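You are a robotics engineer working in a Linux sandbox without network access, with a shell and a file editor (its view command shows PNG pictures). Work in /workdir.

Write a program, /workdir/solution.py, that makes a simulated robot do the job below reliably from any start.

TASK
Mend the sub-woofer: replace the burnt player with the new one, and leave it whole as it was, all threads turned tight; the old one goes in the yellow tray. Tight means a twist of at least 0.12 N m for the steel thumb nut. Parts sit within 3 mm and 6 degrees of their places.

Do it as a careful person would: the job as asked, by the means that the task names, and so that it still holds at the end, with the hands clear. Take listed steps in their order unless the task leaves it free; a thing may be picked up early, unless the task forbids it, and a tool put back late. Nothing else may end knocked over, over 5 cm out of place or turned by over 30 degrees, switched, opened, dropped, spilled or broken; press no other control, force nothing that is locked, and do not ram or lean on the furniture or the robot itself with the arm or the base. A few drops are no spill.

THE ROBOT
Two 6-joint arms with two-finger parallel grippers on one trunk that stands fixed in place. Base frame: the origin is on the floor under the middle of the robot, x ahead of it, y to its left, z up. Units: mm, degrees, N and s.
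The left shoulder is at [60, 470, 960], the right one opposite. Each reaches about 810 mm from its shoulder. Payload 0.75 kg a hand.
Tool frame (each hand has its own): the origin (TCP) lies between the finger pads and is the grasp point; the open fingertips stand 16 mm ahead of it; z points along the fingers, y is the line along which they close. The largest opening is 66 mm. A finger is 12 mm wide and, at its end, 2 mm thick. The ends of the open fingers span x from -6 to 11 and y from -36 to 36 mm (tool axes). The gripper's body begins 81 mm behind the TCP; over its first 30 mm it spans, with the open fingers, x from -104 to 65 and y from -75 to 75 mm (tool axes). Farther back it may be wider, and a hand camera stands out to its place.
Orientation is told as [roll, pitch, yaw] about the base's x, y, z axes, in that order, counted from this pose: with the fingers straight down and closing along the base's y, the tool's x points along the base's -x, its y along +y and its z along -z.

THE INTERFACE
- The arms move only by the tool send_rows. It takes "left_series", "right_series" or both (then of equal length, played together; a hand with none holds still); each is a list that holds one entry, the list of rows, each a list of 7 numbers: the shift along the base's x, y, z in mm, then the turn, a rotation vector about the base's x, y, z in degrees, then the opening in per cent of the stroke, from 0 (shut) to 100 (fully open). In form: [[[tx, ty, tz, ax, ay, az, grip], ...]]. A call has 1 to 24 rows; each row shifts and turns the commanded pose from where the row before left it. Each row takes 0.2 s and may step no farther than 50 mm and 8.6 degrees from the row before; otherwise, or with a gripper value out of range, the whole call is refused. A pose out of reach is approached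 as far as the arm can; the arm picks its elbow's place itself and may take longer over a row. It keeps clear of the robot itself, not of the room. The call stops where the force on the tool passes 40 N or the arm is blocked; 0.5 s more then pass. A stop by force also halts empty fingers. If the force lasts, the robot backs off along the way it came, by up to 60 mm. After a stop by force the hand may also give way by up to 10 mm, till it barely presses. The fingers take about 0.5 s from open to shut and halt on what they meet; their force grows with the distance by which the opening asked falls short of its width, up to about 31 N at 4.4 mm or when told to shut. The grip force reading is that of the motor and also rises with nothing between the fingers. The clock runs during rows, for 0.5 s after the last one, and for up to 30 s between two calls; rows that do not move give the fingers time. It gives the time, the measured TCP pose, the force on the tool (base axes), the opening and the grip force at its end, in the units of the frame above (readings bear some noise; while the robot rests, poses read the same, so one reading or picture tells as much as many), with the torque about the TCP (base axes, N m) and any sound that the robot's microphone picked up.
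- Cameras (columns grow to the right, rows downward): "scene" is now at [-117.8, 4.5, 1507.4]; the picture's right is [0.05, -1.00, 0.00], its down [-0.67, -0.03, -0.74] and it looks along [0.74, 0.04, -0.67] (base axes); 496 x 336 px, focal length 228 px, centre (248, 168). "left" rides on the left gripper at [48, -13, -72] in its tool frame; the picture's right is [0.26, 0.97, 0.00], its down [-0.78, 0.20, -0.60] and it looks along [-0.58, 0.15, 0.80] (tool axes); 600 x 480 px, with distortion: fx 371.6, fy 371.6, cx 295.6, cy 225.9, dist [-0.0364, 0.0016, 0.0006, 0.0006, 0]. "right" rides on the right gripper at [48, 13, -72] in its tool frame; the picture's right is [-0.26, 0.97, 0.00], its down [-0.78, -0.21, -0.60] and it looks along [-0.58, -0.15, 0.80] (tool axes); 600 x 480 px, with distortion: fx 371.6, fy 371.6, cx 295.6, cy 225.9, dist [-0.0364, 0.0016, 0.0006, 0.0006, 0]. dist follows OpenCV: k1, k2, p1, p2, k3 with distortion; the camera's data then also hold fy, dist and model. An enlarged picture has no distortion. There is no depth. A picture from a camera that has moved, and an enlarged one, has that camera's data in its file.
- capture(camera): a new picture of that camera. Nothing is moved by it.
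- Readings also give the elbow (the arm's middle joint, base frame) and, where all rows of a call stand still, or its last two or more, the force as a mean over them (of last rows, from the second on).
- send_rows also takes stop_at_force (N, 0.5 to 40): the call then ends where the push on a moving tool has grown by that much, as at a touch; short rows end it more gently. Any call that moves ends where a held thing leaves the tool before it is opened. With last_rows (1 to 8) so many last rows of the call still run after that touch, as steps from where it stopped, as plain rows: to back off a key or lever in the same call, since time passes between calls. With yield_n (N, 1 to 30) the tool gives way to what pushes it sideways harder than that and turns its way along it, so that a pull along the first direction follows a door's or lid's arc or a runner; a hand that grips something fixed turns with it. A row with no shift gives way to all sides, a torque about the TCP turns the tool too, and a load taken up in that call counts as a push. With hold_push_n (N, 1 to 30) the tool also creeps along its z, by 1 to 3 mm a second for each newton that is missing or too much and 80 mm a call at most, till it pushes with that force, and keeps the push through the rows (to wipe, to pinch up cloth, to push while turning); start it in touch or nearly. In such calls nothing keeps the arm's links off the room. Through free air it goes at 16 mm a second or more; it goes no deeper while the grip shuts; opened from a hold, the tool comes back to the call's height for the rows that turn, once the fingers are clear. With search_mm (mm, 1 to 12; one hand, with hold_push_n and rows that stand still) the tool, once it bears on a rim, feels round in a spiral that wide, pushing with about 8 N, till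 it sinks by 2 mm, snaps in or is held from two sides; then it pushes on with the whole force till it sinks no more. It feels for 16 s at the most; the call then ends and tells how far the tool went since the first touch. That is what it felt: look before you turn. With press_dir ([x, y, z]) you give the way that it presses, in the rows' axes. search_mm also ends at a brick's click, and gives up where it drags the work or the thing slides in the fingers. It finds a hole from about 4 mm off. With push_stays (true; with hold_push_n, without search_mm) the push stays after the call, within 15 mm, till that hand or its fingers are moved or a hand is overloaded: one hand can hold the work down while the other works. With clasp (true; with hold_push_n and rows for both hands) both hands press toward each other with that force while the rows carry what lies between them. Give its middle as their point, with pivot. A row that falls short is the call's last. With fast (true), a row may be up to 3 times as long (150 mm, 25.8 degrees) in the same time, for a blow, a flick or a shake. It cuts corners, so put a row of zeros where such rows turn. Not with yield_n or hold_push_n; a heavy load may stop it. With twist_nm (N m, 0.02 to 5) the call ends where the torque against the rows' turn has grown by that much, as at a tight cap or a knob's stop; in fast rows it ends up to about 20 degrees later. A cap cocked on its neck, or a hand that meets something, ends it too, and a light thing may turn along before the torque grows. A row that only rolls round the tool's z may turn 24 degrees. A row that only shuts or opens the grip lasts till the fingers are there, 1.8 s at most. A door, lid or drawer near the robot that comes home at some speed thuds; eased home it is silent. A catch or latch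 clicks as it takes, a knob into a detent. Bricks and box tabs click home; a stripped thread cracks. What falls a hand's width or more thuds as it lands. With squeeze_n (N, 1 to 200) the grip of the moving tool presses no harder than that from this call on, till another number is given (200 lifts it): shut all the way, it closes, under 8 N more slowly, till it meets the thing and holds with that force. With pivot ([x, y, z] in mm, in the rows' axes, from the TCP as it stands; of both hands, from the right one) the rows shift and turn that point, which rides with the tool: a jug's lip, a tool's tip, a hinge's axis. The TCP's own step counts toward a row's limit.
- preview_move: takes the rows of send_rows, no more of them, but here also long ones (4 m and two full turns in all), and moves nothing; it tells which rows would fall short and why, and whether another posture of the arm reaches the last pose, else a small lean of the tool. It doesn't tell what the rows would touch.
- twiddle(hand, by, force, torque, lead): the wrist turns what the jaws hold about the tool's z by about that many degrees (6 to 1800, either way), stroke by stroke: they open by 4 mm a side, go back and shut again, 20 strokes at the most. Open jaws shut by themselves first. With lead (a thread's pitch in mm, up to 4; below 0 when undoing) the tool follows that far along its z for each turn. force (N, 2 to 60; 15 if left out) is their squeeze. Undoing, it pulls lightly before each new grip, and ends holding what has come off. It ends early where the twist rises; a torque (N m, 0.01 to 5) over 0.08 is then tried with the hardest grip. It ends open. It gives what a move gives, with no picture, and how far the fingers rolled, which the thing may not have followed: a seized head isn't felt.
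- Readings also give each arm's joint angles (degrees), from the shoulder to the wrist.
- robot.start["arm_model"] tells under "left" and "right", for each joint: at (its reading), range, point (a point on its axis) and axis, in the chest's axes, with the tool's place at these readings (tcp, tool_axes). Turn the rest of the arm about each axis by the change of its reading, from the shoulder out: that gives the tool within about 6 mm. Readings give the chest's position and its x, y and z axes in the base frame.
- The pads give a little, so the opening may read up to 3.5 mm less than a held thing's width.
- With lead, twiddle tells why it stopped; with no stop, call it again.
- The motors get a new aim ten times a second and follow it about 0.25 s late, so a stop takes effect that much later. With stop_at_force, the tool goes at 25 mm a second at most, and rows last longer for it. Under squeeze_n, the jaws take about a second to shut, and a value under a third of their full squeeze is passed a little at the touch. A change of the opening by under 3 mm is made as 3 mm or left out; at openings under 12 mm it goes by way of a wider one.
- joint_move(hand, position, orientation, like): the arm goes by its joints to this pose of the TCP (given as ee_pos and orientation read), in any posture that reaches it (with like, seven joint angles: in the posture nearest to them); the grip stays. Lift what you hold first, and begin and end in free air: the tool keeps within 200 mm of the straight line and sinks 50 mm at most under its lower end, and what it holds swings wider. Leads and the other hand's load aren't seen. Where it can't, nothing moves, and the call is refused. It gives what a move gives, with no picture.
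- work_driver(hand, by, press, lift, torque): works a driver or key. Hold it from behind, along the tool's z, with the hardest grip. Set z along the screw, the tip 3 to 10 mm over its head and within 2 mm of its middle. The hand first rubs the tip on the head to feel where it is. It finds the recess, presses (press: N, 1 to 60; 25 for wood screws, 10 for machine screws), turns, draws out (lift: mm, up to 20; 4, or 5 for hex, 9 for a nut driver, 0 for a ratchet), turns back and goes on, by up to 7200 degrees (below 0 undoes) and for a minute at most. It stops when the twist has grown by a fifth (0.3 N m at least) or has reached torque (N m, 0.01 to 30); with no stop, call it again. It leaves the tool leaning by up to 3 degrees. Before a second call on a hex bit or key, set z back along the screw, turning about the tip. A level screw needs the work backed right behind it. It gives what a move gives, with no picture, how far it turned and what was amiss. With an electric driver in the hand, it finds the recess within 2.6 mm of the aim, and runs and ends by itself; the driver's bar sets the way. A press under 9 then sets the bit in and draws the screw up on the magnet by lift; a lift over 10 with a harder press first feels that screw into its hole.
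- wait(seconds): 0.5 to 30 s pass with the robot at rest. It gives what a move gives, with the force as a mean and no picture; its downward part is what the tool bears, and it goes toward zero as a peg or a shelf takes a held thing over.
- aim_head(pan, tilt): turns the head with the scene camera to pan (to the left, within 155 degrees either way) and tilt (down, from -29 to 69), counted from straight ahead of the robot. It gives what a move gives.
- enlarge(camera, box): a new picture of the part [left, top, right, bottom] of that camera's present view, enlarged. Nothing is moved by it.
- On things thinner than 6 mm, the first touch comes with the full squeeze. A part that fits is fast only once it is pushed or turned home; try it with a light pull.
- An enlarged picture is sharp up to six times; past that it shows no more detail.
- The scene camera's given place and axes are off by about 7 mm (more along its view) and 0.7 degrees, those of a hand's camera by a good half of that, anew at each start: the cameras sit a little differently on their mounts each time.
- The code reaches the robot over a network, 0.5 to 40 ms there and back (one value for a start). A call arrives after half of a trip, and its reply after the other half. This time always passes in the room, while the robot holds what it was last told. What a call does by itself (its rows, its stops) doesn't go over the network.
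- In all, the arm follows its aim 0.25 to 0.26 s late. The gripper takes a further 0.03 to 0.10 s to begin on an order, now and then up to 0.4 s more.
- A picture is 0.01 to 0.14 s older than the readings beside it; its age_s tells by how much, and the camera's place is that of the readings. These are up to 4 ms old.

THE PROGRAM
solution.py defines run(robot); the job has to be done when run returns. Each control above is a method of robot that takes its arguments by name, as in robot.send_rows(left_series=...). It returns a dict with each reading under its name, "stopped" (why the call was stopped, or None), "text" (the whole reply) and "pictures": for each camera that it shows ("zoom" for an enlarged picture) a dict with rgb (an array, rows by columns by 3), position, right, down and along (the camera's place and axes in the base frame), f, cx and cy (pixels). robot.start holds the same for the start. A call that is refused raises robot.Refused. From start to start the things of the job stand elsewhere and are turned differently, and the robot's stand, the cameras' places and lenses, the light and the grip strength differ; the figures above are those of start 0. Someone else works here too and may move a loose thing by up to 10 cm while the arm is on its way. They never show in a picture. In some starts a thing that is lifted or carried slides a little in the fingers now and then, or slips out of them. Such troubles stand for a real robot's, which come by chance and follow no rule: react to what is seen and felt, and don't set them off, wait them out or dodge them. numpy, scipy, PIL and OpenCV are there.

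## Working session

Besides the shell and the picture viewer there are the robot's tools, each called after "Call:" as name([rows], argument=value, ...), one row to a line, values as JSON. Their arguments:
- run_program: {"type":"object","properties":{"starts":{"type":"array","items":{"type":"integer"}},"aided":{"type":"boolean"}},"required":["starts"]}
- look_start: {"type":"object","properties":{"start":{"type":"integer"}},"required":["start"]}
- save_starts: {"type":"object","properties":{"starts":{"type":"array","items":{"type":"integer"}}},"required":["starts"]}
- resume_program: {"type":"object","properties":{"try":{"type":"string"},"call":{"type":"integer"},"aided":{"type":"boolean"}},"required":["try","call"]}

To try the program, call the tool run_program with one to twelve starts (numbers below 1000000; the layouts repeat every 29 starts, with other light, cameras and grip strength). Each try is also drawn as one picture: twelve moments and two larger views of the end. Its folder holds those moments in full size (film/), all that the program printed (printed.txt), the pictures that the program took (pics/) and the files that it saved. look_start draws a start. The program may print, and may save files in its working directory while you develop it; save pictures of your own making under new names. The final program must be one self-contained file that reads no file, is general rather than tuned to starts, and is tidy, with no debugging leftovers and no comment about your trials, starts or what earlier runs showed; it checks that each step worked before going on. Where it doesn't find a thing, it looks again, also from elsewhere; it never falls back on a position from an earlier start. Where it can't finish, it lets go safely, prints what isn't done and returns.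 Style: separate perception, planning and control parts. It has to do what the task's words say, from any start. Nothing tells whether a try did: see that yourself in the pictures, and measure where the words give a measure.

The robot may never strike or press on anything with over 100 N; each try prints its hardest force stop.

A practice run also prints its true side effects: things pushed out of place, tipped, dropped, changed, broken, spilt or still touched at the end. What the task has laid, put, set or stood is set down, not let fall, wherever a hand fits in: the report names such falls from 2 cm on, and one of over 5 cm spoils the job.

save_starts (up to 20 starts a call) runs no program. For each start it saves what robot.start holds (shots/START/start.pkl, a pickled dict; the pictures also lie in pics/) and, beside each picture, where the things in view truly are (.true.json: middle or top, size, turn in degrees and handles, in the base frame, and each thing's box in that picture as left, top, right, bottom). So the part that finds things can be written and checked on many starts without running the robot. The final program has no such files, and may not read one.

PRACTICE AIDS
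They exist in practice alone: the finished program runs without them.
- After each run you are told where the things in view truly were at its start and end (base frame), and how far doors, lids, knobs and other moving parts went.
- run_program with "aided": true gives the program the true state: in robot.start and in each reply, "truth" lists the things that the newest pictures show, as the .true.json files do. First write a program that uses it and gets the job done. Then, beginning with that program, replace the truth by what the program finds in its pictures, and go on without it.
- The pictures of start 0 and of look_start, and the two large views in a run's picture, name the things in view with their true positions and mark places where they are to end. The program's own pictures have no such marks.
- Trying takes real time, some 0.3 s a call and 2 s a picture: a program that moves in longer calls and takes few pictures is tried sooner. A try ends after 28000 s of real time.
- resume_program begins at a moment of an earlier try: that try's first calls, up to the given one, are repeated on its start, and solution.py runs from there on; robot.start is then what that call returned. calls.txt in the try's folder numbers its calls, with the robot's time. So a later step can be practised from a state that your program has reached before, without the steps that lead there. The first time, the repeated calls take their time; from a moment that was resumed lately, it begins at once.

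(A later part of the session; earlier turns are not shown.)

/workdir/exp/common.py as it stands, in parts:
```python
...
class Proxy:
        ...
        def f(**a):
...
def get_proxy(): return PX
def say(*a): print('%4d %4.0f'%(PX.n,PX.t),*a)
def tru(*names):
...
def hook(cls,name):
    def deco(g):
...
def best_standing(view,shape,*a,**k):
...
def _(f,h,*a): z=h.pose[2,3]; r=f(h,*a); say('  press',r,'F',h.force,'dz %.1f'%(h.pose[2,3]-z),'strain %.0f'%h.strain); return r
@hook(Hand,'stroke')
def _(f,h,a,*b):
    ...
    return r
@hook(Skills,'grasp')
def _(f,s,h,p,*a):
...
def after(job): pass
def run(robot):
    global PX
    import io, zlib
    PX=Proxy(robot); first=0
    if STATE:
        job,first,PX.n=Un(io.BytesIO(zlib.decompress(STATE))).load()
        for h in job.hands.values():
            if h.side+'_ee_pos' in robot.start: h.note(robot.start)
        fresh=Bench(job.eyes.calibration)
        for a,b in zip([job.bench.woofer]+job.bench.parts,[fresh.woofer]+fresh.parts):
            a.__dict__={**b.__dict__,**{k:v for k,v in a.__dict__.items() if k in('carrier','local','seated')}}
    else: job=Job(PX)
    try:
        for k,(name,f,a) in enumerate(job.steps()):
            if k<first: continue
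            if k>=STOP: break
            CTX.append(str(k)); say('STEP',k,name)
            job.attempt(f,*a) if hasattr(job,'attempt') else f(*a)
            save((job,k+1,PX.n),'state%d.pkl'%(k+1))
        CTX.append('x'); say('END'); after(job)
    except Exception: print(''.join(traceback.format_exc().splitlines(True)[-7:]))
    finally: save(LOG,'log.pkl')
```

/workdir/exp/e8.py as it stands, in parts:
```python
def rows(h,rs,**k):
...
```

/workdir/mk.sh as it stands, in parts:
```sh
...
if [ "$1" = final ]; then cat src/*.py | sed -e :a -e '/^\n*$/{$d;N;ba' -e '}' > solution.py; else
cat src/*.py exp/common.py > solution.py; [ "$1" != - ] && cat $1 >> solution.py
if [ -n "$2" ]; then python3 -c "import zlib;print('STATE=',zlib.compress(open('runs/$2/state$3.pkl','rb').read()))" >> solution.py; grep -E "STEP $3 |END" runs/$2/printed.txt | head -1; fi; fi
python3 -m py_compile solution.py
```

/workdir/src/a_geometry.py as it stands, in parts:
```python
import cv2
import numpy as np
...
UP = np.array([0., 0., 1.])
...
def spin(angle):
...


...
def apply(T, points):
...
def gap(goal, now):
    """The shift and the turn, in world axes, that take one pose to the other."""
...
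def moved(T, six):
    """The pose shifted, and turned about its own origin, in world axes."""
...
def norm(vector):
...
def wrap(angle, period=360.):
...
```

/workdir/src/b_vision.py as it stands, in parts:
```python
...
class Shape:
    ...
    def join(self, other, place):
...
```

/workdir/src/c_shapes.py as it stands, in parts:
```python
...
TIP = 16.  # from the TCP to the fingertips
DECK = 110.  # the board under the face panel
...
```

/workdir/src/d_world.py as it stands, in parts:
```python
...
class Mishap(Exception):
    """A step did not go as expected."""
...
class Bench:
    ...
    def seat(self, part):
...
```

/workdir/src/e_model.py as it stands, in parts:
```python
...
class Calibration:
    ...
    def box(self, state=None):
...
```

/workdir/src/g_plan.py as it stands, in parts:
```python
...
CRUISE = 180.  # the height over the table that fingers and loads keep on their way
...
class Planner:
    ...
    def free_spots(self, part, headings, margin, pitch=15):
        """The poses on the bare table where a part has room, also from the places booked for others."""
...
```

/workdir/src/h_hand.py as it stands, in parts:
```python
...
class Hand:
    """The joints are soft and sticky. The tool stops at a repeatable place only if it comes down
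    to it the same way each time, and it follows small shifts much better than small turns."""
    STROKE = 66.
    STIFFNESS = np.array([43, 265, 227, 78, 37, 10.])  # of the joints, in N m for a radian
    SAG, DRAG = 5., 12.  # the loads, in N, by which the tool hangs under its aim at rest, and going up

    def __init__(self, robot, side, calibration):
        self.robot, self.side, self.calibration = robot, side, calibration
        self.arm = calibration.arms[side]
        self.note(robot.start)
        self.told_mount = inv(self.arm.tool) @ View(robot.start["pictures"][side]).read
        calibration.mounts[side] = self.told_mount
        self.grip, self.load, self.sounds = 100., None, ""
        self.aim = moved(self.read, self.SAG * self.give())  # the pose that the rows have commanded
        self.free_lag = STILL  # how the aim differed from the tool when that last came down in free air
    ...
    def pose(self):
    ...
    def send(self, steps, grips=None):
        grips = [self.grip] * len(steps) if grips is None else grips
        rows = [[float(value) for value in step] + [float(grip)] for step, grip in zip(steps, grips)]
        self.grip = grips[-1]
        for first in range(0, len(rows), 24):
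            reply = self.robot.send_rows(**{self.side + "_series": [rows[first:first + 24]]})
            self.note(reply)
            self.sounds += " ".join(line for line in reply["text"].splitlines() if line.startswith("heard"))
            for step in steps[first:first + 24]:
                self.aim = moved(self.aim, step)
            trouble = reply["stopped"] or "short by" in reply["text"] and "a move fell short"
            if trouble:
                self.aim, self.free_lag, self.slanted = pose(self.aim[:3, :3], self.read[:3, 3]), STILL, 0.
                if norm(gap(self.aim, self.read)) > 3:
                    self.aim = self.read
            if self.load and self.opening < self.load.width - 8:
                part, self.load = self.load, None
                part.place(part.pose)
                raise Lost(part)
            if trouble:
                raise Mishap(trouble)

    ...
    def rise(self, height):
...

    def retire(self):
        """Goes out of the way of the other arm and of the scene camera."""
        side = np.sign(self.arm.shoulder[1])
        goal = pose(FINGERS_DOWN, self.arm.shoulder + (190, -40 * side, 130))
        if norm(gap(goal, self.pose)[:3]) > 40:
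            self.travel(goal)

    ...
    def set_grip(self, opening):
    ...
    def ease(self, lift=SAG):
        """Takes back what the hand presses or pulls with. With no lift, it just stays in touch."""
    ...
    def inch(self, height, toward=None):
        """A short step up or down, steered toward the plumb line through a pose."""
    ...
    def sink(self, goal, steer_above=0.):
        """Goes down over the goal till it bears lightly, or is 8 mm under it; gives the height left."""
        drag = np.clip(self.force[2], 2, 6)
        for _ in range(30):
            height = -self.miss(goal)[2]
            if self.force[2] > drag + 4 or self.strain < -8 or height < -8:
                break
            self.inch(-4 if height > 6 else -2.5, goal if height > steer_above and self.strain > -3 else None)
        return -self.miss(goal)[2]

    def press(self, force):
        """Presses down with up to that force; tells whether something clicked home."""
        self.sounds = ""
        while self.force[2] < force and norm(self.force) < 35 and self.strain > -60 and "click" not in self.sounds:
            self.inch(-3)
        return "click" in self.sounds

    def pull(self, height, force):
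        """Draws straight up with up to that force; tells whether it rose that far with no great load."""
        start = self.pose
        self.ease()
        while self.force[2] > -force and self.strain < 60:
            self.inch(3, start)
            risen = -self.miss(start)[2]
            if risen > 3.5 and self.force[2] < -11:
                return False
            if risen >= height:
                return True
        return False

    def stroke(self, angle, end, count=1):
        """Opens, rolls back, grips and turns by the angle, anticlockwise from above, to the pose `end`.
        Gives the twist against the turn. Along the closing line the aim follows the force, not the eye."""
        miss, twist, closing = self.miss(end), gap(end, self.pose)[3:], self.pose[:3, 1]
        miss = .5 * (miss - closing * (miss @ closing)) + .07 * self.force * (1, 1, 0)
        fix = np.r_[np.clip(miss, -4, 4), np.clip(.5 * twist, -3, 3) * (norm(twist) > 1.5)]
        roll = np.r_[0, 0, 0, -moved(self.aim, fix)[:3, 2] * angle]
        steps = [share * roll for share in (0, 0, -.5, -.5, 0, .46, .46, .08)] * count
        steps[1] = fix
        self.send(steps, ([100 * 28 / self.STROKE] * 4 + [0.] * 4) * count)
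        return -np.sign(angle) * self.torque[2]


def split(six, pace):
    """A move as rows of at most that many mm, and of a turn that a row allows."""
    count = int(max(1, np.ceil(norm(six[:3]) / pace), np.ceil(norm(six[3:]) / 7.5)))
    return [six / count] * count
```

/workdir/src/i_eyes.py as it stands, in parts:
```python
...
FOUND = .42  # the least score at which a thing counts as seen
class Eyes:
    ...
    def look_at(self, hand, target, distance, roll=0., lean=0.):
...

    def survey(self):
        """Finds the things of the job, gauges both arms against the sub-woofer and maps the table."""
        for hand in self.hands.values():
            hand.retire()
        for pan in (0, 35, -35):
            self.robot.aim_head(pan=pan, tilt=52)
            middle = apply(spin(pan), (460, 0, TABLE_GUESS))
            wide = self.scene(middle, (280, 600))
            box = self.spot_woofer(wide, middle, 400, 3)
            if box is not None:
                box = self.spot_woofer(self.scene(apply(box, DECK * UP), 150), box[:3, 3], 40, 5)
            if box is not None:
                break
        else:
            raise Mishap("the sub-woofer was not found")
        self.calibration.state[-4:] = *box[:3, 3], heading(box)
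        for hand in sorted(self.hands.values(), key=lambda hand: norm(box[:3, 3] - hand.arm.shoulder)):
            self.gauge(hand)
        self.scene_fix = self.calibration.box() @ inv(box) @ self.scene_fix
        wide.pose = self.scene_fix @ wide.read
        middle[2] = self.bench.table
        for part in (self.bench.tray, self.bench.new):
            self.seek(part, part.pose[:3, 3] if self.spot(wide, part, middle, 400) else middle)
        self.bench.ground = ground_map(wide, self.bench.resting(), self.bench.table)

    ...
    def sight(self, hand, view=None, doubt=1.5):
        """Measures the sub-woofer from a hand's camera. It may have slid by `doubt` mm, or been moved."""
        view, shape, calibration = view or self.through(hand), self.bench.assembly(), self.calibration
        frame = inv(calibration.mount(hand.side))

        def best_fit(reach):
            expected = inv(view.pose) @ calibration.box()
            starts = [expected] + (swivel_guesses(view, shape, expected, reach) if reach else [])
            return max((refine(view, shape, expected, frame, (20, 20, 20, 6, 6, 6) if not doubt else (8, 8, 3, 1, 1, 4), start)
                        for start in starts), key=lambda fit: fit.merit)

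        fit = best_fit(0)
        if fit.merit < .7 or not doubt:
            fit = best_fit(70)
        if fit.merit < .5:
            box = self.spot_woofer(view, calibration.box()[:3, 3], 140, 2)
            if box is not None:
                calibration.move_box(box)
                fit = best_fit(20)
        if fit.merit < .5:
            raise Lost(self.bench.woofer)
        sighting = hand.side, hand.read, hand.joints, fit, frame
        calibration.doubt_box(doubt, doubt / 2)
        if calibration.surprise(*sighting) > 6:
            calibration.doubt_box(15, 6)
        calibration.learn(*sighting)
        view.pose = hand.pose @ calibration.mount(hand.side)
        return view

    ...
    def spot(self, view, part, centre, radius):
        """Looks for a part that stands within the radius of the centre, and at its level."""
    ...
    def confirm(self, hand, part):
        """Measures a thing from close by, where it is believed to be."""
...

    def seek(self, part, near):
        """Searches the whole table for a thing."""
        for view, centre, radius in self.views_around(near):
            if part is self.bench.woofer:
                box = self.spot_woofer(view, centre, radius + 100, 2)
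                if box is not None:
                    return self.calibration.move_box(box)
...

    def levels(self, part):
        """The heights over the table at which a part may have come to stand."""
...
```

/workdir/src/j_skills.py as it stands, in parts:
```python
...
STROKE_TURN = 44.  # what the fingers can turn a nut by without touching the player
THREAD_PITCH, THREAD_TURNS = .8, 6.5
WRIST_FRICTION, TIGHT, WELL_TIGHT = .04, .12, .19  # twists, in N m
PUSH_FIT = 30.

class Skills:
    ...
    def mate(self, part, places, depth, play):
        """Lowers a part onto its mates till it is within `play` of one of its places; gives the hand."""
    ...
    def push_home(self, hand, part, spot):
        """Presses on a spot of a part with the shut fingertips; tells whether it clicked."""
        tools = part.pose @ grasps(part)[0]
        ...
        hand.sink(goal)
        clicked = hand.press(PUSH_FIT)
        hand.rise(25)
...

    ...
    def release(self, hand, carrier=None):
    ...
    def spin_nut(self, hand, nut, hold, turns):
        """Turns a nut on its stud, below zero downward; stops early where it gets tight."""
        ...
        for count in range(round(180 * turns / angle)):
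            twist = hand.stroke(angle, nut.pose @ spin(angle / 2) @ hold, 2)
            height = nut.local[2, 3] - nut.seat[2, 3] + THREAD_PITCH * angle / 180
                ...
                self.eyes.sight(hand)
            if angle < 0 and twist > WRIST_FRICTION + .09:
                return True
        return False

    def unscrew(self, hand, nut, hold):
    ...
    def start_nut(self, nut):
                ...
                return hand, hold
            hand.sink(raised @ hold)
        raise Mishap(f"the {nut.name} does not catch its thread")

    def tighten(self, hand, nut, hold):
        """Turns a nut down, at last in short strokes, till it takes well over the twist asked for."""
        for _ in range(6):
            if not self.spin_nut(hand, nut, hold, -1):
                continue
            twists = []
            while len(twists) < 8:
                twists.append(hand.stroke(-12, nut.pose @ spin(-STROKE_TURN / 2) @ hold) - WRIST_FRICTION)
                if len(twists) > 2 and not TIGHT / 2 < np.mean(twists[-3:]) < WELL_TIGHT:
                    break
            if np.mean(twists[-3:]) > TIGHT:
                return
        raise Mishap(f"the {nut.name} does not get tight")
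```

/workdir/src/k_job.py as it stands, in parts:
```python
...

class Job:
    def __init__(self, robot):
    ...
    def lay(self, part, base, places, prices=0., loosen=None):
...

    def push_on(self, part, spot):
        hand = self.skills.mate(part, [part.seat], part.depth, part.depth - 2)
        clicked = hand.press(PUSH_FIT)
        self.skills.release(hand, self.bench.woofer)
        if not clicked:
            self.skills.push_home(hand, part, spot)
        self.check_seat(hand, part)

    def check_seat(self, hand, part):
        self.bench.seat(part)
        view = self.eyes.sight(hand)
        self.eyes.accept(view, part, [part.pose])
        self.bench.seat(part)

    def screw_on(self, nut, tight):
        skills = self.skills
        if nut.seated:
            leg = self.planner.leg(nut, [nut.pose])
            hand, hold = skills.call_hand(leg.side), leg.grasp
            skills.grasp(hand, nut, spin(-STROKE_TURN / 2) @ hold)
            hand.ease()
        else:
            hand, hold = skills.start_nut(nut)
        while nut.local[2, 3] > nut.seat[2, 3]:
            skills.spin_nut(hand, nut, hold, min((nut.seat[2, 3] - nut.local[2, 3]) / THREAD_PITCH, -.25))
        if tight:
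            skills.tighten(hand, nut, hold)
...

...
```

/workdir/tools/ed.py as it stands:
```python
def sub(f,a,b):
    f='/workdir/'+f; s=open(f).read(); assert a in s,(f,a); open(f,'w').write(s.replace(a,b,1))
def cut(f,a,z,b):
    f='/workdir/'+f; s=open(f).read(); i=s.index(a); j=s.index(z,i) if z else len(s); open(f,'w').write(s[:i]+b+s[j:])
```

Call:
resume_program(try="030_start0", call=659, aided=true)

```text
start 0: the program ran to its end; ended at 1426 s after 69 calls; force stops 0; side effects: sub cabinet was pushed out of place; sub nut is still touched; picture: runs/034_start0/film.png
truly, at the start (base frame, mm): new player middle [597.0, -63.0, 756.0], turned 128.0 degrees; sub-woofer face panel middle [495.0, 100.0, 870.0], turned -90.0 degrees; black control knob middle [419.0, 138.0, 890.0], turned -90.0 degrees; black control knob middle [455.0, 138.0, 890.0], turned -90.0 degrees; black control knob middle [491.0, 138.0, 890.0], turned -90.0 degrees; burnt player middle [465.0, 62.0, 866.0], turned -90.0 degrees; yellow tray top [383.0, -103.0, 744.0], turned 105.0 degrees; small sub-woofer middle [495.0, 100.0, 817.0], turned -90.0 degrees; yellow tray middle [383.0, -103.0, 751.0], turned 105.0 degrees
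truly, at the end (base frame, mm): new player middle [408.0, 126.0, 866.0], turned -90.0 degrees; clamp frame middle [407.0, 126.0, 862.0], turned -90.0 degrees; steel thumb nut middle [355.0, 127.0, 871.0], turned -92.0 degrees; steel thumb nut middle [461.0, 126.0, 870.0], turned 174.0 degrees; sub-woofer face panel middle [410.0, 323.0, 760.0], turned -89.0 degrees; burnt player middle [386.0, -111.0, 760.0], turned -149.0 degrees; yellow tray top [383.0, -103.0, 744.0], turned 105.0 degrees; small sub-woofer middle [438.0, 164.0, 817.0], turned -91.0 degrees; yellow tray middle [383.0, -103.0, 751.0], turned 105.0 degrees; sub-woofer leaflet middle [759.0, 217.0, 873.0], turned -98.0 degrees; rear right speaker middle [575.0, 475.0, 792.0], turned -90.0 degrees
 659    0 END
 670 1364   twist -44 0.14 lag -1.1
 676 1369 0.10/-1.4 0.05/-1.0 0.07/-0.9 [-92.0, -166.0] [ 24.3 -39.1 127.5] 19.5
 680 1374 0.11/-1.2 0.08/-0.9 0.09/-0.8 [-92.0, -167.0] [ 23.3 -39.  127.8] 19.5
 684 1378 0.14/-1.2 0.05/-1.0 0.11/-0.8 [-92.0, -168.0] [ 23.6 -38.7 128.1] 19.5
 688 1382 0.14/-1.0 0.06/-0.9 0.09/-0.8 [-92.0, -169.0] [ 23.6 -38.8 128.3] 19.5
 692 1386 0.12/-1.0 0.11/-0.7 0.11/-0.6 [-92.0, -170.0] [ 23.7 -38.7 128.6] 19.5
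 696 1390 0.14/-0.7 0.07/-0.5 0.10/-0.4 [-92.0, -171.0] [ 24.1 -38.5 129.4] 19.5
 700 1395 0.13/-1.1 0.08/-0.9 0.06/-0.8 [-92.0, -172.0] [ 24.4 -38.5 129.7] 19.5
 704 1399 0.16/-0.9 0.12/-0.6 0.07/-0.6 [-92.0, -173.0] [ 24.7 -38.5 129.9] 19.5
 708 1404 0.15/-1.2 0.14/-1.0 0.11/-0.9 [-92.0, -174.0] [ 25.2 -38.8 130.4] 19.5
 712 1408 0.11/-1.3 0.10/-0.9 0.05/-0.9 [-92.0, -175.0] [ 26.3 -39.  131.3] 19.8
 716 1412 0.12/-1.5 0.13/-1.2 0.09/-1.1 [-92.0, -177.0] [ 27.2 -38.9 130.2] 19.8
 720 1417 0.18/-1.6 0.14/-1.2 0.12/-1.1 [-92.0, -179.0] [ 24.9 -39.  129.1] 19.8
 724 1421 0.21/-1.8 0.14/-1.3 0.12/-1.2 [-92.0, 178.0] [ 25.2 -38.9 129. ] 19.8
 728 1426 0.24/-2.0 0.17/-1.4 0.12/-1.2 [-92.0, 174.0] [ 24.7 -39.2 129. ] 19.8
```

```bash
cd /workdir; python3 - <<'E'
exec(open('tools/ed.py').read())
cut('src/h_hand.py','    def stroke(','def split','''    def stroke(self, angle, end, count=1, shares=(.5, .5, 0)):
        """Opens, rolls back by the angle, grips and turns by these shares of it toward the pose `end`.
        Angles run anticlockwise from above. Along the closing line the aim follows the force, not the eye."""
        miss, askew, closing = self.miss(end), gap(end, self.pose)[3:], self.pose[:3, 1]
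        miss = .5 * (miss - closing * (miss @ closing)) + .07 * self.force * (1, 1, 0)
        fix = np.r_[np.clip(miss, -4, 4), np.clip(.5 * askew, -3, 3) * (norm(askew) > 1.5)]
        roll = np.r_[0, 0, 0, -moved(self.aim, fix)[:3, 2] * angle]
        steps = [share * roll for share in (0, 0, -.5, -.5, 0, *shares)] * count
        steps[1] = fix
        self.send(steps, ([100 * 28 / self.STROKE] * 4 + [0.] * (1 + len(shares))) * count)

    def wind(self, angle):
        """Rolls clockwise by a small angle; gives the twist that the gripped thing then takes."""
        readings = []
        for part in (angle, 0):
            self.send([np.r_[0, 0, 0, self.aim[:3, 2] * part]])
            readings.append(self.torque[2])
        return np.mean(readings) - self.ROLL_FRICTION


''')
sub('src/h_hand.py','''at rest, and going up
''','''at rest, and going up
    ROLL_FRICTION = .04  # N m
''')
cut('src/h_hand.py','    def press(','    def pull(','''    def press(self, force):
        """Presses down with up to that force; tells whether something has snapped home."""
        while self.force[2] < force and norm(self.force) < 35 and self.strain > -60 and "snap" not in self.sounds:
            self.inch(-3 if self.force[2] < 24 else -1.5)
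        return "snap" in self.sounds

''')
sub('src/h_hand.py','''        drag = np.clip(self.force[2], 2, 6)
''','''        drag, self.sounds = np.clip(self.force[2], 2, 6), ""
''')
sub('src/h_hand.py','''            reply = self.robot.send_rows(**{self.side + "_series": [rows[first:first + 24]]})
''','''            try:
                reply = self.robot.send_rows(**{self.side + "_series": [rows[first:first + 24]]})
            except self.robot.Refused as refusal:
                raise Mishap(f"a move was refused: {refusal}") from refusal
''')
sub('src/h_hand.py','''    def retire(self):''','''    def withdraw(self):
        """Lets go of what it isn't carrying, and rises clear of the work."""
        if not self.load and not self.grip:
            self.ease()
            self.set_grip(self.opening + 10)
        depth = self.calibration.box()[2, 3] + CRUISE + TIP - self.pose[2, 3]
        if depth > 0:
            self.rise(min(depth, 45))

    def retire(self):''')
sub('src/j_skills.py','WRIST_FRICTION, TIGHT, WELL_TIGHT = .04, .12, .19  # twists, in N m\nPUSH_FIT = 30.','TIGHT = .12  # N m')
cut('src/j_skills.py','    def tighten(',None,'''    def tighten(self, hand, nut, hold):
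        """Turns a nut down in small steps till it takes well over the twist asked for."""
        firm = 0
        for count in range(30):
            hand.stroke(-STROKE_TURN, nut.pose @ spin(-STROKE_TURN / 2) @ hold, shares=())
            for _ in range(5):
                twist = hand.wind(STROKE_TURN / 5)
                firm += twist > 1.3 * TIGHT
                if firm > 1 and twist > 2 * TIGHT or firm > 5:
                    return
            if count % 4 == 3:
                self.eyes.sight(hand)
        raise Mishap(f"the {nut.name} does not get tight")


''')
sub('src/j_skills.py','''            twist = hand.stroke(angle,''','''            hand.stroke(angle,''')
sub('src/j_skills.py','''            if angle < 0 and twist > WRIST_FRICTION + .09:
                return True
        return False
''','''            if angle < 0 and hand.torque[2] > TIGHT and hand.wind(0) > TIGHT:
                nut.local = nut.seat
                return
''')
sub('src/j_skills.py','hand.sink(raised @ hold)','hand.sink(nut.pose @ hold)')
sub('src/j_skills.py','hand.press(PUSH_FIT)','hand.press(33)')
sub('src/j_skills.py','tells whether it clicked','tells whether it is home')
sub('src/j_skills.py','''        clicked = hand.press(33)
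        hand.rise(25)
        return clicked''','''        home = hand.press(33) or hand.miss(goal)[2] > -1
        hand.rise(25)
        return home''')
cut('src/k_job.py','    def push_on(','    def screw_on(','''    def push_on(self, part, spot):
        """Presses a push fit home: in the grip, and if that is not enough, with the fingertips on a spot."""
        hand, home = self.hands[self.planner.worker], False
        if not part.seated:
            hand = self.skills.mate(part, [part.seat], part.depth, 5)
            home = hand.press(26)
            self.skills.release(hand, self.bench.woofer)
            self.check_seat(hand, part)
        if not home and not self.skills.push_home(hand, part, spot):
            raise Mishap(f"the {part.name} does not go home")

    def check_seat(self, hand, part):
        if part is self.bench.panel:
            self.bench.seat(part)
        self.eyes.confirm(hand, part)
        error = gap(part.local, part.seat)
        if norm(error[:2]) > 3 or abs(error[2]) > 5 or part.period and abs(wrap(error[5], part.period)) > 5:
            raise Mishap(f"the {part.name} does not sit in its place")
        self.bench.seat(part)

''')
sub('src/k_job.py','''        while nut.local[2, 3] > nut.seat[2, 3]:
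            skills.spin_nut(hand, nut, hold, min((nut.seat[2, 3] - nut.local[2, 3]) / THREAD_PITCH, -.25))
''','''        if nut.local[2, 3] > nut.seat[2, 3]:
            skills.spin_nut(hand, nut, hold, (nut.seat[2, 3] - nut.local[2, 3]) / THREAD_PITCH)
''')
sub('src/k_job.py','''    def survey(self):''','''    def attempt(self, step, *arguments):
        """Does a step; after a mishap it backs off, looks for what has gone, and tries again."""
        trouble = None
        for _ in range(ATTEMPTS):
            try:
                if trouble:
                    for hand in self.hands.values():
                        hand.withdraw()
                if isinstance(trouble, Lost):
                    self.eyes.find_again(trouble.part)
                return step(*arguments)
            except Mishap as mishap:
                trouble = mishap
        raise trouble

    def give_up(self):
        """Sets down what is held, and takes the hands clear."""
        for hand in self.hands.values():
            with suppress(Mishap):
                hand.withdraw()
                if hand.load:
                    self.lay(hand.load, None, self.planner.free_spots(hand.load, range(0, 360, 30), 15, 30))
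            with suppress(Mishap):
                hand.retire()

    # ---- the steps

    def survey(self):''')
sub('src/k_job.py','class Job:','ATTEMPTS = 6\n\n\nclass Job:')
open('/workdir/src/k_job.py','a').write('''def run(robot):
    job = Job(robot)
    steps = job.steps()
    for index, (_, step, arguments) in enumerate(steps):
        try:
            job.attempt(step, *arguments)
        except Mishap as mishap:
            job.give_up()
            print(f"Stopped, as {mishap}. Not done: {'; '.join(name for name, _, _ in steps[index:])}.")
            return
''')
sub('src/a_geometry.py','import cv2','from contextlib import suppress\n\nimport cv2')
sub('src/i_eyes.py','''    def seek(self''','''    def find_again(self, part):
        """Looks for a thing that has gone: first from over its last place, then everywhere."""
        woofer, place = self.bench.woofer, part.pose[:3, 3]
        hand = min(self.hands.values(), key=lambda hand: norm(hand.pose[:3, 3] - place))
        if part is woofer or part.seated:
            try:
                view = self.sight(hand, self.look_at(hand, apply(woofer.pose, DECK * UP), 260))
            except Lost:
                return self.seek(woofer, place)
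            if part is woofer or best_standing(view, part.shape, [part.pose])[0] > FOUND:
                return
        centre = np.r_[place[:2], self.bench.table]
        view = self.look_at(hand, centre, 300)
        if not any(self.spot(view, part, centre + height * UP, 130) for height in self.levels(part)):
            self.seek(part, place)

    def seek(self''')
sub('src/i_eyes.py','''        if fit.merit < .7 or not doubt:
            fit = best_fit(70)
        if fit.merit < .5:
            box''','''        if fit.merit < .62 or not doubt:
            fit = best_fit(70)
        if fit.merit < FOUND:
            box''')
sub('src/i_eyes.py','''        if fit.merit < .5:
            raise''','''        if fit.merit < FOUND:
            raise''')
cut('exp/common.py',"@hook(Hand,'stroke')","@hook(Skills,'grasp')",'''TW=[]
@hook(Hand,'wind')
def _(f,h,a): r=f(h,a); TW.append(r); return r
@hook(Skills,'tighten')
def _(f,*a):
    TW.clear()
    try: f(*a)
    finally: say('  ** twists',len(TW),' '.join('%.2f'%t for t in TW[-7:]))
@hook(Mishap,'__init__')
def _(f,s,*a): f(s,*a); say('  ** MISHAP',*a,[x.name for x in traceback.extract_stack() if x.name not in('<lambda>','_','__init__')][-3:])
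''')
sub('exp/common.py',"def say(*a): print('%4d %4.0f'%(PX.n,PX.t),*a)","""FULL=open('full.txt','w')
def say(*a):
    print('%4d %4.0f'%(PX.n,PX.t),*a,file=FULL,flush=True)
    if LOUD or '**' in str(a[0]) or a[0]=='END': print(PX.n,'s'+CTX[-1],*a)
LOUD=False""")
E
sed -i 's#runs/$2/printed.txt#$(ls runs/$2/full.txt runs/$2/printed.txt 2>/dev/null| head -1)#' mk.sh; ./mk.sh -
```

```text
(no output)
```

Call:
run_program(starts=[1,3,5,10,11,12,14,17], aided=true)

```text
start 1: the program ran to its end; ended at 291 s after 217 calls; force stops 0; side effects: sub cabinet was pushed out of place; picture: runs/035_start1/film.png
truly, at the start (base frame, mm): new player middle [567.0, -189.0, 756.0], turned 73.0 degrees; clamp frame middle [415.0, -88.0, 861.0], turned -90.0 degrees; sub-woofer face panel middle [445.0, -50.0, 870.0], turned -90.0 degrees; black control knob middle [369.0, -12.0, 890.0], turned -90.0 degrees; black control knob middle [405.0, -12.0, 890.0], turned -90.0 degrees; burnt player middle [415.0, -88.0, 866.0], turned -90.0 degrees; yellow tray top [404.0, -205.0, 744.0], turned 178.0 degrees; small sub-woofer middle [445.0, -50.0, 817.0], turned -90.0 degrees; yellow tray middle [404.0, -205.0, 751.0], turned 178.0 degrees; rear right speaker middle [525.0, 325.0, 792.0], turned -90.0 degrees; sub-woofer leaflet middle [716.0, 114.0, 873.0], turned -101.0 degrees; front right speaker middle [525.0, 420.0, 792.0], turned -90.0 degrees
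truly, at the end (base frame, mm): new player middle [567.0, -189.0, 756.0], turned 73.0 degrees; clamp frame middle [342.0, -2.0, 861.0], turned -78.0 degrees; sub-woofer face panel middle [362.0, 41.0, 870.0], turned -78.0 degrees; black control knob middle [280.0, 63.0, 890.0], turned -81.0 degrees; black control knob middle [315.0, 70.0, 890.0], turned -78.0 degrees; black control knob middle [350.0, 78.0, 890.0], turned -78.0 degrees; burnt player middle [342.0, -2.0, 866.0], turned -78.0 degrees; yellow tray top [404.0, -205.0, 744.0], turned 178.0 degrees; small sub-woofer middle [362.0, 41.0, 817.0], turned -78.0 degrees; yellow tray middle [404.0, -205.0, 751.0], turned 178.0 degrees; rear right speaker middle [525.0, 325.0, 792.0], turned -90.0 degrees; sub-woofer leaflet middle [716.0, 114.0, 873.0], turned -101.0 degrees; front right speaker middle [525.0, 420.0, 792.0], turned -90.0 degrees
114 s2   ** MISHAP the knob 1 does not come off ['lay', 'bring', 'lift']
133 s2   ** MISHAP the knob 1 does not come off ['lay', 'bring', 'lift']
154 s2   ** MISHAP the knob 1 does not come off ['lay', 'bring', 'lift']
173 s2   ** MISHAP the knob 1 does not come off ['lay', 'bring', 'lift']
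195 s2   ** MISHAP the knob 1 does not come off ['lay', 'bring', 'lift']
217 s2   ** MISHAP the knob 1 does not come off ['lay', 'bring', 'lift']
                   ~~~~~~~~~~~~~~~~~^^^^^^^^^^^^^^^^^^^^^^^^^^^^^^^^^^^^^^^^^^^^^^^^^^^^^^^^^^^^^^^^^^^^^^^^^^^^^^^^
  File "solution.py", line 1665, in bring
    self.lift(hand, part, leg.grasp, 32 if part.seated else 15)
    ~~~~~~~~~^^^^^^^^^^^^^^^^^^^^^^^^^^^^^^^^^^^^^^^^^^^^^^^^^^
  File "solution.py", line 1592, in lift
    raise Mishap(f"the {part.name} does not come off")
<run_path>.Mishap: the knob 1 does not come off

start 3: the program ran to its end; ended at 929 s after 504 calls; force stops 0; side effects: none; picture: runs/035_start3/film.png
truly, at the start (base frame, mm): new player middle [504.0, 4.0, 756.0], turned -113.0 degrees; clamp frame middle [365.0, 112.0, 861.0], turned -90.0 degrees; sub-woofer face panel middle [395.0, 150.0, 870.0], turned -90.0 degrees; black control knob middle [319.0, 188.0, 890.0], turned -90.0 degrees; black control knob middle [355.0, 188.0, 890.0], turned -90.0 degrees; black control knob middle [391.0, 188.0, 890.0], turned -90.0 degrees; burnt player middle [365.0, 112.0, 866.0], turned -90.0 degrees; yellow tray top [325.0, -16.0, 744.0], turned -100.0 degrees; small sub-woofer middle [395.0, 150.0, 817.0], turned -90.0 degrees; yellow tray middle [325.0, -16.0, 751.0], turned -100.0 degrees; rear right speaker middle [475.0, 525.0, 792.0], turned -90.0 degrees; sub-woofer leaflet middle [702.0, 342.0, 873.0], turned -89.0 degrees; front right speaker middle [475.0, 620.0, 792.0], turned -90.0 degrees
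truly, at the end (base frame, mm): new player middle [369.0, 110.0, 866.0], turned -91.0 degrees; clamp frame middle [352.0, 330.0, 774.0], turned -120.0 degrees; steel thumb nut middle [327.0, 146.0, 856.0], turned -58.0 degrees; steel thumb nut middle [407.0, 145.0, 856.0], turned -111.0 degrees; sub-woofer face panel middle [389.0, 331.0, 760.0], turned -90.0 degrees; black control knob middle [300.0, 452.0, 747.0], turned -120.0 degrees; black control knob middle [545.0, 357.0, 747.0], turned 175.0 degrees; black control knob middle [301.0, 496.0, 747.0], turned -150.0 degrees; burnt player middle [326.0, -16.0, 760.0], turned 170.0 degrees; yellow tray top [325.0, -16.0, 744.0], turned -100.0 degrees; small sub-woofer middle [399.0, 148.0, 817.0], turned -90.0 degrees; rear right speaker middle [475.0, 525.0, 792.0], turned -90.0 degrees; front right speaker middle [475.0, 620.0, 792.0], turned -90.0 degrees; yellow tray middle [325.0, -16.0, 751.0], turned -100.0 degrees; sub-woofer leaflet middle [702.0, 342.0, 873.0], turned -89.0 degrees; yellow audio lead middle [282.0, 703.0, 742.0]
155 s5   ** MISHAP stopped in row 2 (left hand): the held thing left the tool; the commanded pose is now the measured one ['pull', 'inch', 'send']
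429 s10   ** MISHAP the new player is not where it was expected ['bring', 'grasp', 'confirm']
504 s11   ** MISHAP no way was found to move the clamp frame ['mate', 'bring', 'leg']
504 s11   ** MISHAP no way was found to move the clamp frame ['mate', 'bring', 'leg']
504 s11   ** MISHAP no way was found to move the clamp frame ['mate', 'bring', 'leg']
504 s11   ** MISHAP no way was found to move the clamp frame ['mate', 'bring', 'leg']
504 s11   ** MISHAP no way was found to move the clamp frame ['mate', 'bring', 'leg']
504 s11   ** MISHAP no way was found to move the clamp frame ['mate', 'bring', 'leg']
    f=getattr(cls,name); setattr(cls,name,functools.wraps(f)(lambda *a,**k:g(f,*a,**k)))
                                                                           ~^^^^^^^^^^
  File "solution.py", line 2018, in _
    g=f(s,p,*a)
  File "solution.py", line 1032, in leg
    raise Mishap(f"no way was found to move the {part.name}")
<run_path>.Mishap: no way was found to move the clamp frame

start 5: the program ran to its end; ended at 407 s after 282 calls; force stops 0; side effects: sub cabinet was pushed out of place; picture: runs/035_start5/film.png
truly, at the start (base frame, mm): new player middle [528.0, -114.0, 756.0], turned 152.0 degrees; clamp frame middle [415.0, 12.0, 861.0], turned -90.0 degrees; sub-woofer face panel middle [445.0, 50.0, 870.0], turned -90.0 degrees; black control knob middle [369.0, 88.0, 890.0], turned -90.0 degrees; black control knob middle [405.0, 88.0, 890.0], turned -90.0 degrees; black control knob middle [441.0, 88.0, 890.0], turned -90.0 degrees; burnt player middle [415.0, 12.0, 866.0], turned -90.0 degrees; yellow tray top [383.0, -112.0, 744.0], turned -4.0 degrees; small sub-woofer middle [445.0, 50.0, 817.0], turned -90.0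 degrees; yellow tray middle [383.0, -112.0, 751.0], turned -4.0 degrees
truly, at the end (base frame, mm): new player middle [528.0, -114.0, 756.0], turned 152.0 degrees; clamp frame middle [351.0, 34.0, 861.0], turned -92.0 degrees; sub-woofer face panel middle [382.0, 72.0, 870.0], turned -92.0 degrees; burnt player middle [351.0, 35.0, 866.0], turned -92.0 degrees; yellow tray top [383.0, -112.0, 744.0], turned -4.0 degrees; small sub-woofer middle [382.0, 72.0, 817.0], turned -92.0 degrees; yellow tray middle [383.0, -112.0, 751.0], turned -4.0 degrees; sub-woofer leaflet middle [753.0, 235.0, 873.0], turned -94.0 degrees; rear right speaker middle [525.0, 425.0, 792.0], turned -90.0 degrees
183 s5   ** MISHAP the face panel does not come off ['lay', 'bring', 'lift']
200 s5   ** MISHAP the face panel does not come off ['lay', 'bring', 'lift']
220 s5   ** MISHAP the face panel does not come off ['lay', 'bring', 'lift']
238 s5   ** MISHAP the face panel does not come off ['lay', 'bring', 'lift']
257 s5   ** MISHAP the face panel does not come off ['lay', 'bring', 'lift']
282 s5   ** MISHAP the face panel does not come off ['lay', 'bring', 'lift']
                   ~~~~~~~~~~~~~~~~~^^^^^^^^^^^^^^^^^^^^^^^^^^^^^^^^^^^^^^^^^^^^^^^^^^^^^^^^^^^^^^^^^^^^^^^^^^^^^^^^
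  File "solution.py", line 1665, in bring
    self.lift(hand, part, leg.grasp, 32 if part.seated else 15)
    ~~~~~~~~~^^^^^^^^^^^^^^^^^^^^^^^^^^^^^^^^^^^^^^^^^^^^^^^^^^
  File "solution.py", line 1592, in lift
    raise Mishap(f"the {part.name} does not come off")
<run_path>.Mishap: the face panel does not come off

start 10: the program ran to its end; ended at 194 s after 110 calls; force stops 0; side effects: sub cabinet was pushed out of place; picture: runs/035_start10/film.png
truly, at the start (base frame, mm): new player middle [605.0, -58.0, 756.0], turned -8.0 degrees; sub-woofer face panel middle [445.0, 50.0, 870.0], turned -90.0 degrees; black control knob middle [369.0, 88.0, 890.0], turned -90.0 degrees; black control knob middle [405.0, 88.0, 890.0], turned -90.0 degrees; black control knob middle [441.0, 88.0, 890.0], turned -90.0 degrees; burnt player middle [415.0, 12.0, 866.0], turned -90.0 degrees; yellow tray top [382.0, -148.0, 744.0], turned 13.0 degrees; small sub-woofer middle [445.0, 50.0, 817.0], turned -90.0 degrees; yellow tray middle [382.0, -148.0, 751.0], turned 13.0 degrees; rear right speaker middle [525.0, 425.0, 792.0], turned -90.0 degrees
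truly, at the end (base frame, mm): new player middle [605.0, -58.0, 756.0], turned -8.0 degrees; clamp frame middle [378.0, 46.0, 861.0], turned -87.0 degrees; sub-woofer face panel middle [405.0, 86.0, 870.0], turned -87.0 degrees; black control knob middle [346.0, 115.0, 891.0], turned -150.0 degrees; black control knob middle [363.0, 122.0, 890.0], turned -87.0 degrees; black control knob middle [399.0, 124.0, 890.0], turned -87.0 degrees; burnt player middle [377.0, 46.0, 866.0], turned -87.0 degrees; yellow tray top [382.0, -148.0, 744.0], turned 13.0 degrees; yellow audio lead middle [333.0, 602.0, 742.0]; rear right speaker middle [525.0, 425.0, 792.0], turned -90.0 degrees; front right speaker middle [525.0, 520.0, 792.0], turned -90.0 degrees; red audio lead middle [405.0, 615.0, 743.0]; purple jack plug middle [280.0, 714.0, 746.0], turned -180.0 degrees
94 s2   ** MISHAP the knob 1 does not come off ['lay', 'bring', 'lift']
101 s2   ** MISHAP the knob 1 is not where it was expected ['lay', 'bring', 'grasp']
110 s2   ** MISHAP no way was found to move the knob 1 ['lay', 'bring', 'leg']
110 s2   ** MISHAP no way was found to move the knob 1 ['lay', 'bring', 'leg']
110 s2   ** MISHAP no way was found to move the knob 1 ['lay', 'bring', 'leg']
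110 s2   ** MISHAP no way was found to move the knob 1 ['lay', 'bring', 'leg']
    f=getattr(cls,name); setattr(cls,name,functools.wraps(f)(lambda *a,**k:g(f,*a,**k)))
                                                                           ~^^^^^^^^^^
  File "solution.py", line 2018, in _
    g=f(s,p,*a)
  File "solution.py", line 1032, in leg
    raise Mishap(f"no way was found to move the {part.name}")
<run_path>.Mishap: no way was found to move the knob 1

start 11: the program ran to its end; ended at 215 s after 111 calls; force stops 0; side effects: sub panel is still touched; picture: runs/035_start11/film.png
truly, at the start (base frame, mm): new player middle [390.0, 305.0, 756.0], turned 7.0 degrees; sub-woofer face panel middle [495.0, 150.0, 870.0], turned -90.0 degrees; black control knob middle [419.0, 188.0, 890.0], turned -90.0 degrees; black control knob middle [455.0, 188.0, 890.0], turned -90.0 degrees; black control knob middle [491.0, 188.0, 890.0], turned -90.0 degrees; burnt player middle [465.0, 112.0, 866.0], turned -90.0 degrees; yellow tray top [397.0, -15.0, 744.0], turned -111.0 degrees; yellow tray middle [397.0, -15.0, 751.0], turned -111.0 degrees; small sub-woofer middle [495.0, 150.0, 817.0], turned -90.0 degrees
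truly, at the end (base frame, mm): new player middle [390.0, 305.0, 756.0], turned 7.0 degrees; clamp frame middle [465.0, 112.0, 861.0], turned -90.0 degrees; sub-woofer face panel middle [495.0, 150.0, 870.0], turned -90.0 degrees; black control knob middle [419.0, 188.0, 890.0], turned -90.0 degrees; black control knob middle [455.0, 188.0, 890.0], turned -90.0 degrees; black control knob middle [491.0, 188.0, 890.0], turned -90.0 degrees; burnt player middle [465.0, 112.0, 866.0], turned -90.0 degrees; yellow tray top [397.0, -15.0, 744.0], turned -111.0 degrees; small sub-woofer middle [495.0, 150.0, 817.0], turned -90.0 degrees; yellow tray middle [397.0, -15.0, 751.0], turned -111.0 degrees; sub-woofer leaflet middle [814.0, 341.0, 873.0], turned -86.0 degrees; rear right speaker middle [575.0, 525.0, 792.0], turned -90.0 degrees
61 s1   ** MISHAP the sub-woofer is not where it was expected ['make_room', 'slide', 'grasp']
69 s1   ** MISHAP the sub-woofer is not where it was expected ['make_room', 'slide', 'grasp']
77 s1   ** MISHAP the sub-woofer is not where it was expected ['make_room', 'slide', 'grasp']
85 s1   ** MISHAP the sub-woofer is not where it was expected ['make_room', 'slide', 'grasp']
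99 s1   ** MISHAP the sub-woofer is not where it was expected ['make_room', 'slide', 'grasp']
111 s1   ** MISHAP the sub-woofer is not where it was expected ['make_room', 'slide', 'grasp']
                                                                           ~^^^^^^^^^^
  File "solution.py", line 2009, in _
    f(s,h,p,*a)
    ~^^^^^^^^^^
  File "solution.py", line 1583, in grasp
    raise Lost(part)
<run_path>.Lost: the sub-woofer is not where it was expected

start 12: the program ran to its end; ended at 157 s after 92 calls; force stops 0; side effects: none; picture: runs/035_start12/film.png
truly, at the start (base frame, mm): new player middle [308.0, 212.0, 756.0], turned 142.0 degrees; clamp frame middle [365.0, 12.0, 861.0], turned -90.0 degrees; sub-woofer face panel middle [395.0, 50.0, 870.0], turned -90.0 degrees; black control knob middle [319.0, 88.0, 890.0], turned -90.0 degrees; black control knob middle [355.0, 88.0, 890.0], turned -90.0 degrees; black control knob middle [391.0, 88.0, 890.0], turned -90.0 degrees; burnt player middle [365.0, 12.0, 866.0], turned -90.0 degrees; yellow tray top [373.0, -155.0, 744.0], turned -142.0 degrees; yellow tray middle [373.0, -155.0, 751.0], turned -142.0 degrees; small sub-woofer middle [395.0, 50.0, 817.0], turned -90.0 degrees
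truly, at the end (base frame, mm): new player middle [308.0, 212.0, 756.0], turned 142.0 degrees; clamp frame middle [340.0, 14.0, 861.0], turned -86.0 degrees; sub-woofer face panel middle [367.0, 55.0, 870.0], turned -86.0 degrees; black control knob middle [288.0, 87.0, 890.0], turned -86.0 degrees; black control knob middle [324.0, 90.0, 890.0], turned -86.0 degrees; black control knob middle [360.0, 92.0, 890.0], turned -86.0 degrees; burnt player middle [340.0, 14.0, 866.0], turned -86.0 degrees; yellow tray top [373.0, -155.0, 744.0], turned -142.0 degrees; small sub-woofer middle [367.0, 55.0, 817.0], turned -86.0 degrees; yellow tray middle [373.0, -155.0, 751.0], turned -142.0 degrees; sub-woofer leaflet middle [687.0, 248.0, 873.0], turned -95.0 degrees; rear right speaker middle [475.0, 425.0, 792.0], turned -90.0 degrees
92 s1   ** MISHAP there is no room on the table for the face panel ['attempt', 'make_room', 'book']
92 s1   ** MISHAP there is no room on the table for the face panel ['attempt', 'make_room', 'book']
92 s1   ** MISHAP there is no room on the table for the face panel ['attempt', 'make_room', 'book']
92 s1   ** MISHAP there is no room on the table for the face panel ['attempt', 'make_room', 'book']
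92 s1   ** MISHAP there is no room on the table for the face panel ['attempt', 'make_room', 'book']
92 s1   ** MISHAP there is no room on the table for the face panel ['attempt', 'make_room', 'book']
    return step(*arguments)
  File "solution.py", line 1848, in make_room
    planner.book(part)
    ~~~~~~~~~~~~^^^^^^
  File "solution.py", line 1052, in book
    raise Mishap(f"there is no room on the table for the {part.name}")
<run_path>.Mishap: there is no room on the table for the face panel

start 14: the program ran to its end; ended at 319 s after 237 calls; force stops 0; side effects: sub cabinet was pushed out of place; picture: runs/035_start14/film.png
truly, at the start (base frame, mm): new player middle [524.0, -43.0, 756.0], turned -144.0 degrees; sub-woofer face panel middle [545.0, 150.0, 870.0], turned -90.0 degrees; black control knob middle [469.0, 188.0, 890.0], turned -90.0 degrees; black control knob middle [505.0, 188.0, 890.0], turned -90.0 degrees; black control knob middle [541.0, 188.0, 890.0], turned -90.0 degrees; burnt player middle [515.0, 112.0, 866.0], turned -90.0 degrees; yellow tray top [382.0, -22.0, 744.0], turned 85.0 degrees; yellow tray middle [382.0, -22.0, 751.0], turned 85.0 degrees; small sub-woofer middle [545.0, 150.0, 817.0], turned -90.0 degrees
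truly, at the end (base frame, mm): new player middle [524.0, -43.0, 756.0], turned -144.0 degrees; clamp frame middle [473.0, 151.0, 861.0], turned -91.0 degrees; sub-woofer face panel middle [503.0, 189.0, 870.0], turned -92.0 degrees; black control knob middle [464.0, 228.0, 890.0], turned -96.0 degrees; black control knob middle [500.0, 227.0, 890.0], turned -92.0 degrees; burnt player middle [472.0, 151.0, 866.0], turned -92.0 degrees; yellow tray top [382.0, -22.0, 744.0], turned 85.0 degrees; small sub-woofer middle [503.0, 189.0, 817.0], turned -92.0 degrees; yellow tray middle [382.0, -22.0, 751.0], turned 85.0 degrees; sub-woofer leaflet middle [783.0, 235.0, 873.0], turned -95.0 degrees; rear right speaker middle [625.0, 525.0, 792.0], turned -90.0 degrees; front right speaker middle [625.0, 620.0, 792.0], turned -90.0 degrees
119 s3   ** MISHAP the knob 2 does not come off ['lay', 'bring', 'lift']
141 s3   ** MISHAP the knob 2 does not come off ['lay', 'bring', 'lift']
165 s3   ** MISHAP the knob 2 does not come off ['lay', 'bring', 'lift']
188 s3   ** MISHAP the knob 2 does not come off ['lay', 'bring', 'lift']
215 s3   ** MISHAP the knob 2 does not come off ['lay', 'bring', 'lift']
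237 s3   ** MISHAP the knob 2 does not come off ['lay', 'bring', 'lift']
                   ~~~~~~~~~~~~~~~~~^^^^^^^^^^^^^^^^^^^^^^^^^^^^^^^^^^^^^^^^^^^^^^^^^^^^^^^^^^^^^^^^^^^^^^^^^^^^^^^^
  File "solution.py", line 1665, in bring
    self.lift(hand, part, leg.grasp, 32 if part.seated else 15)
    ~~~~~~~~~^^^^^^^^^^^^^^^^^^^^^^^^^^^^^^^^^^^^^^^^^^^^^^^^^^
  File "solution.py", line 1592, in lift
    raise Mishap(f"the {part.name} does not come off")
<run_path>.Mishap: the knob 2 does not come off

start 17: the program ran to its end; ended at 373 s after 264 calls; force stops 0; side effects: none; picture: runs/035_start17/film.png
truly, at the start (base frame, mm): new player middle [301.0, 18.0, 756.0], turned -92.0 degrees; clamp frame middle [365.0, 112.0, 861.0], turned -90.0 degrees; sub-woofer face panel middle [395.0, 150.0, 870.0], turned -90.0 degrees; black control knob middle [319.0, 188.0, 890.0], turned -90.0 degrees; black control knob middle [355.0, 188.0, 890.0], turned -90.0 degrees; black control knob middle [391.0, 188.0, 890.0], turned -90.0 degrees; burnt player middle [365.0, 112.0, 866.0], turned -90.0 degrees; yellow tray top [361.0, -67.0, 744.0], turned 3.0 degrees; yellow tray middle [361.0, -67.0, 751.0], turned 3.0 degrees; small sub-woofer middle [395.0, 150.0, 817.0], turned -90.0 degrees
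truly, at the end (base frame, mm): new player middle [301.0, 18.0, 756.0], turned -92.0 degrees; clamp frame middle [370.0, 106.0, 861.0], turned -94.0 degrees; sub-woofer face panel middle [402.0, 142.0, 870.0], turned -94.0 degrees; black control knob middle [534.0, 318.0, 747.0], turned -120.0 degrees; black control knob middle [533.0, 365.0, 747.0], turned -120.0 degrees; black control knob middle [265.0, -57.0, 747.0], turned -151.0 degrees; burnt player middle [370.0, 106.0, 866.0], turned -94.0 degrees; yellow tray top [361.0, -67.0, 744.0], turned 3.0 degrees; small sub-woofer middle [402.0, 142.0, 817.0], turned -94.0 degrees; sub-woofer leaflet middle [682.0, 285.0, 873.0], turned -83.0 degrees; yellow tray middle [361.0, -67.0, 751.0], turned 3.0 degrees; rear right speaker middle [475.0, 525.0, 792.0], turned -90.0 degrees
162 s5   ** MISHAP the face panel does not come off ['lay', 'bring', 'lift']
180 s5   ** MISHAP the face panel does not come off ['lay', 'bring', 'lift']
203 s5   ** MISHAP the face panel does not come off ['lay', 'bring', 'lift']
225 s5   ** MISHAP the face panel does not come off ['lay', 'bring', 'lift']
245 s5   ** MISHAP the face panel does not come off ['lay', 'bring', 'lift']
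264 s5   ** MISHAP the face panel does not come off ['lay', 'bring', 'lift']
                   ~~~~~~~~~~~~~~~~~^^^^^^^^^^^^^^^^^^^^^^^^^^^^^^^^^^^^^^^^^^^^^^^^^^^^^^^^^^^^^^^^^^^^^^^^^^^^^^^^
  File "solution.py", line 1665, in bring
    self.lift(hand, part, leg.grasp, 32 if part.seated else 15)
    ~~~~~~~~~^^^^^^^^^^^^^^^^^^^^^^^^^^^^^^^^^^^^^^^^^^^^^^^^^^
  File "solution.py", line 1592, in lift
    raise Mishap(f"the {part.name} does not come off")
<run_path>.Mishap: the face panel does not come off
```

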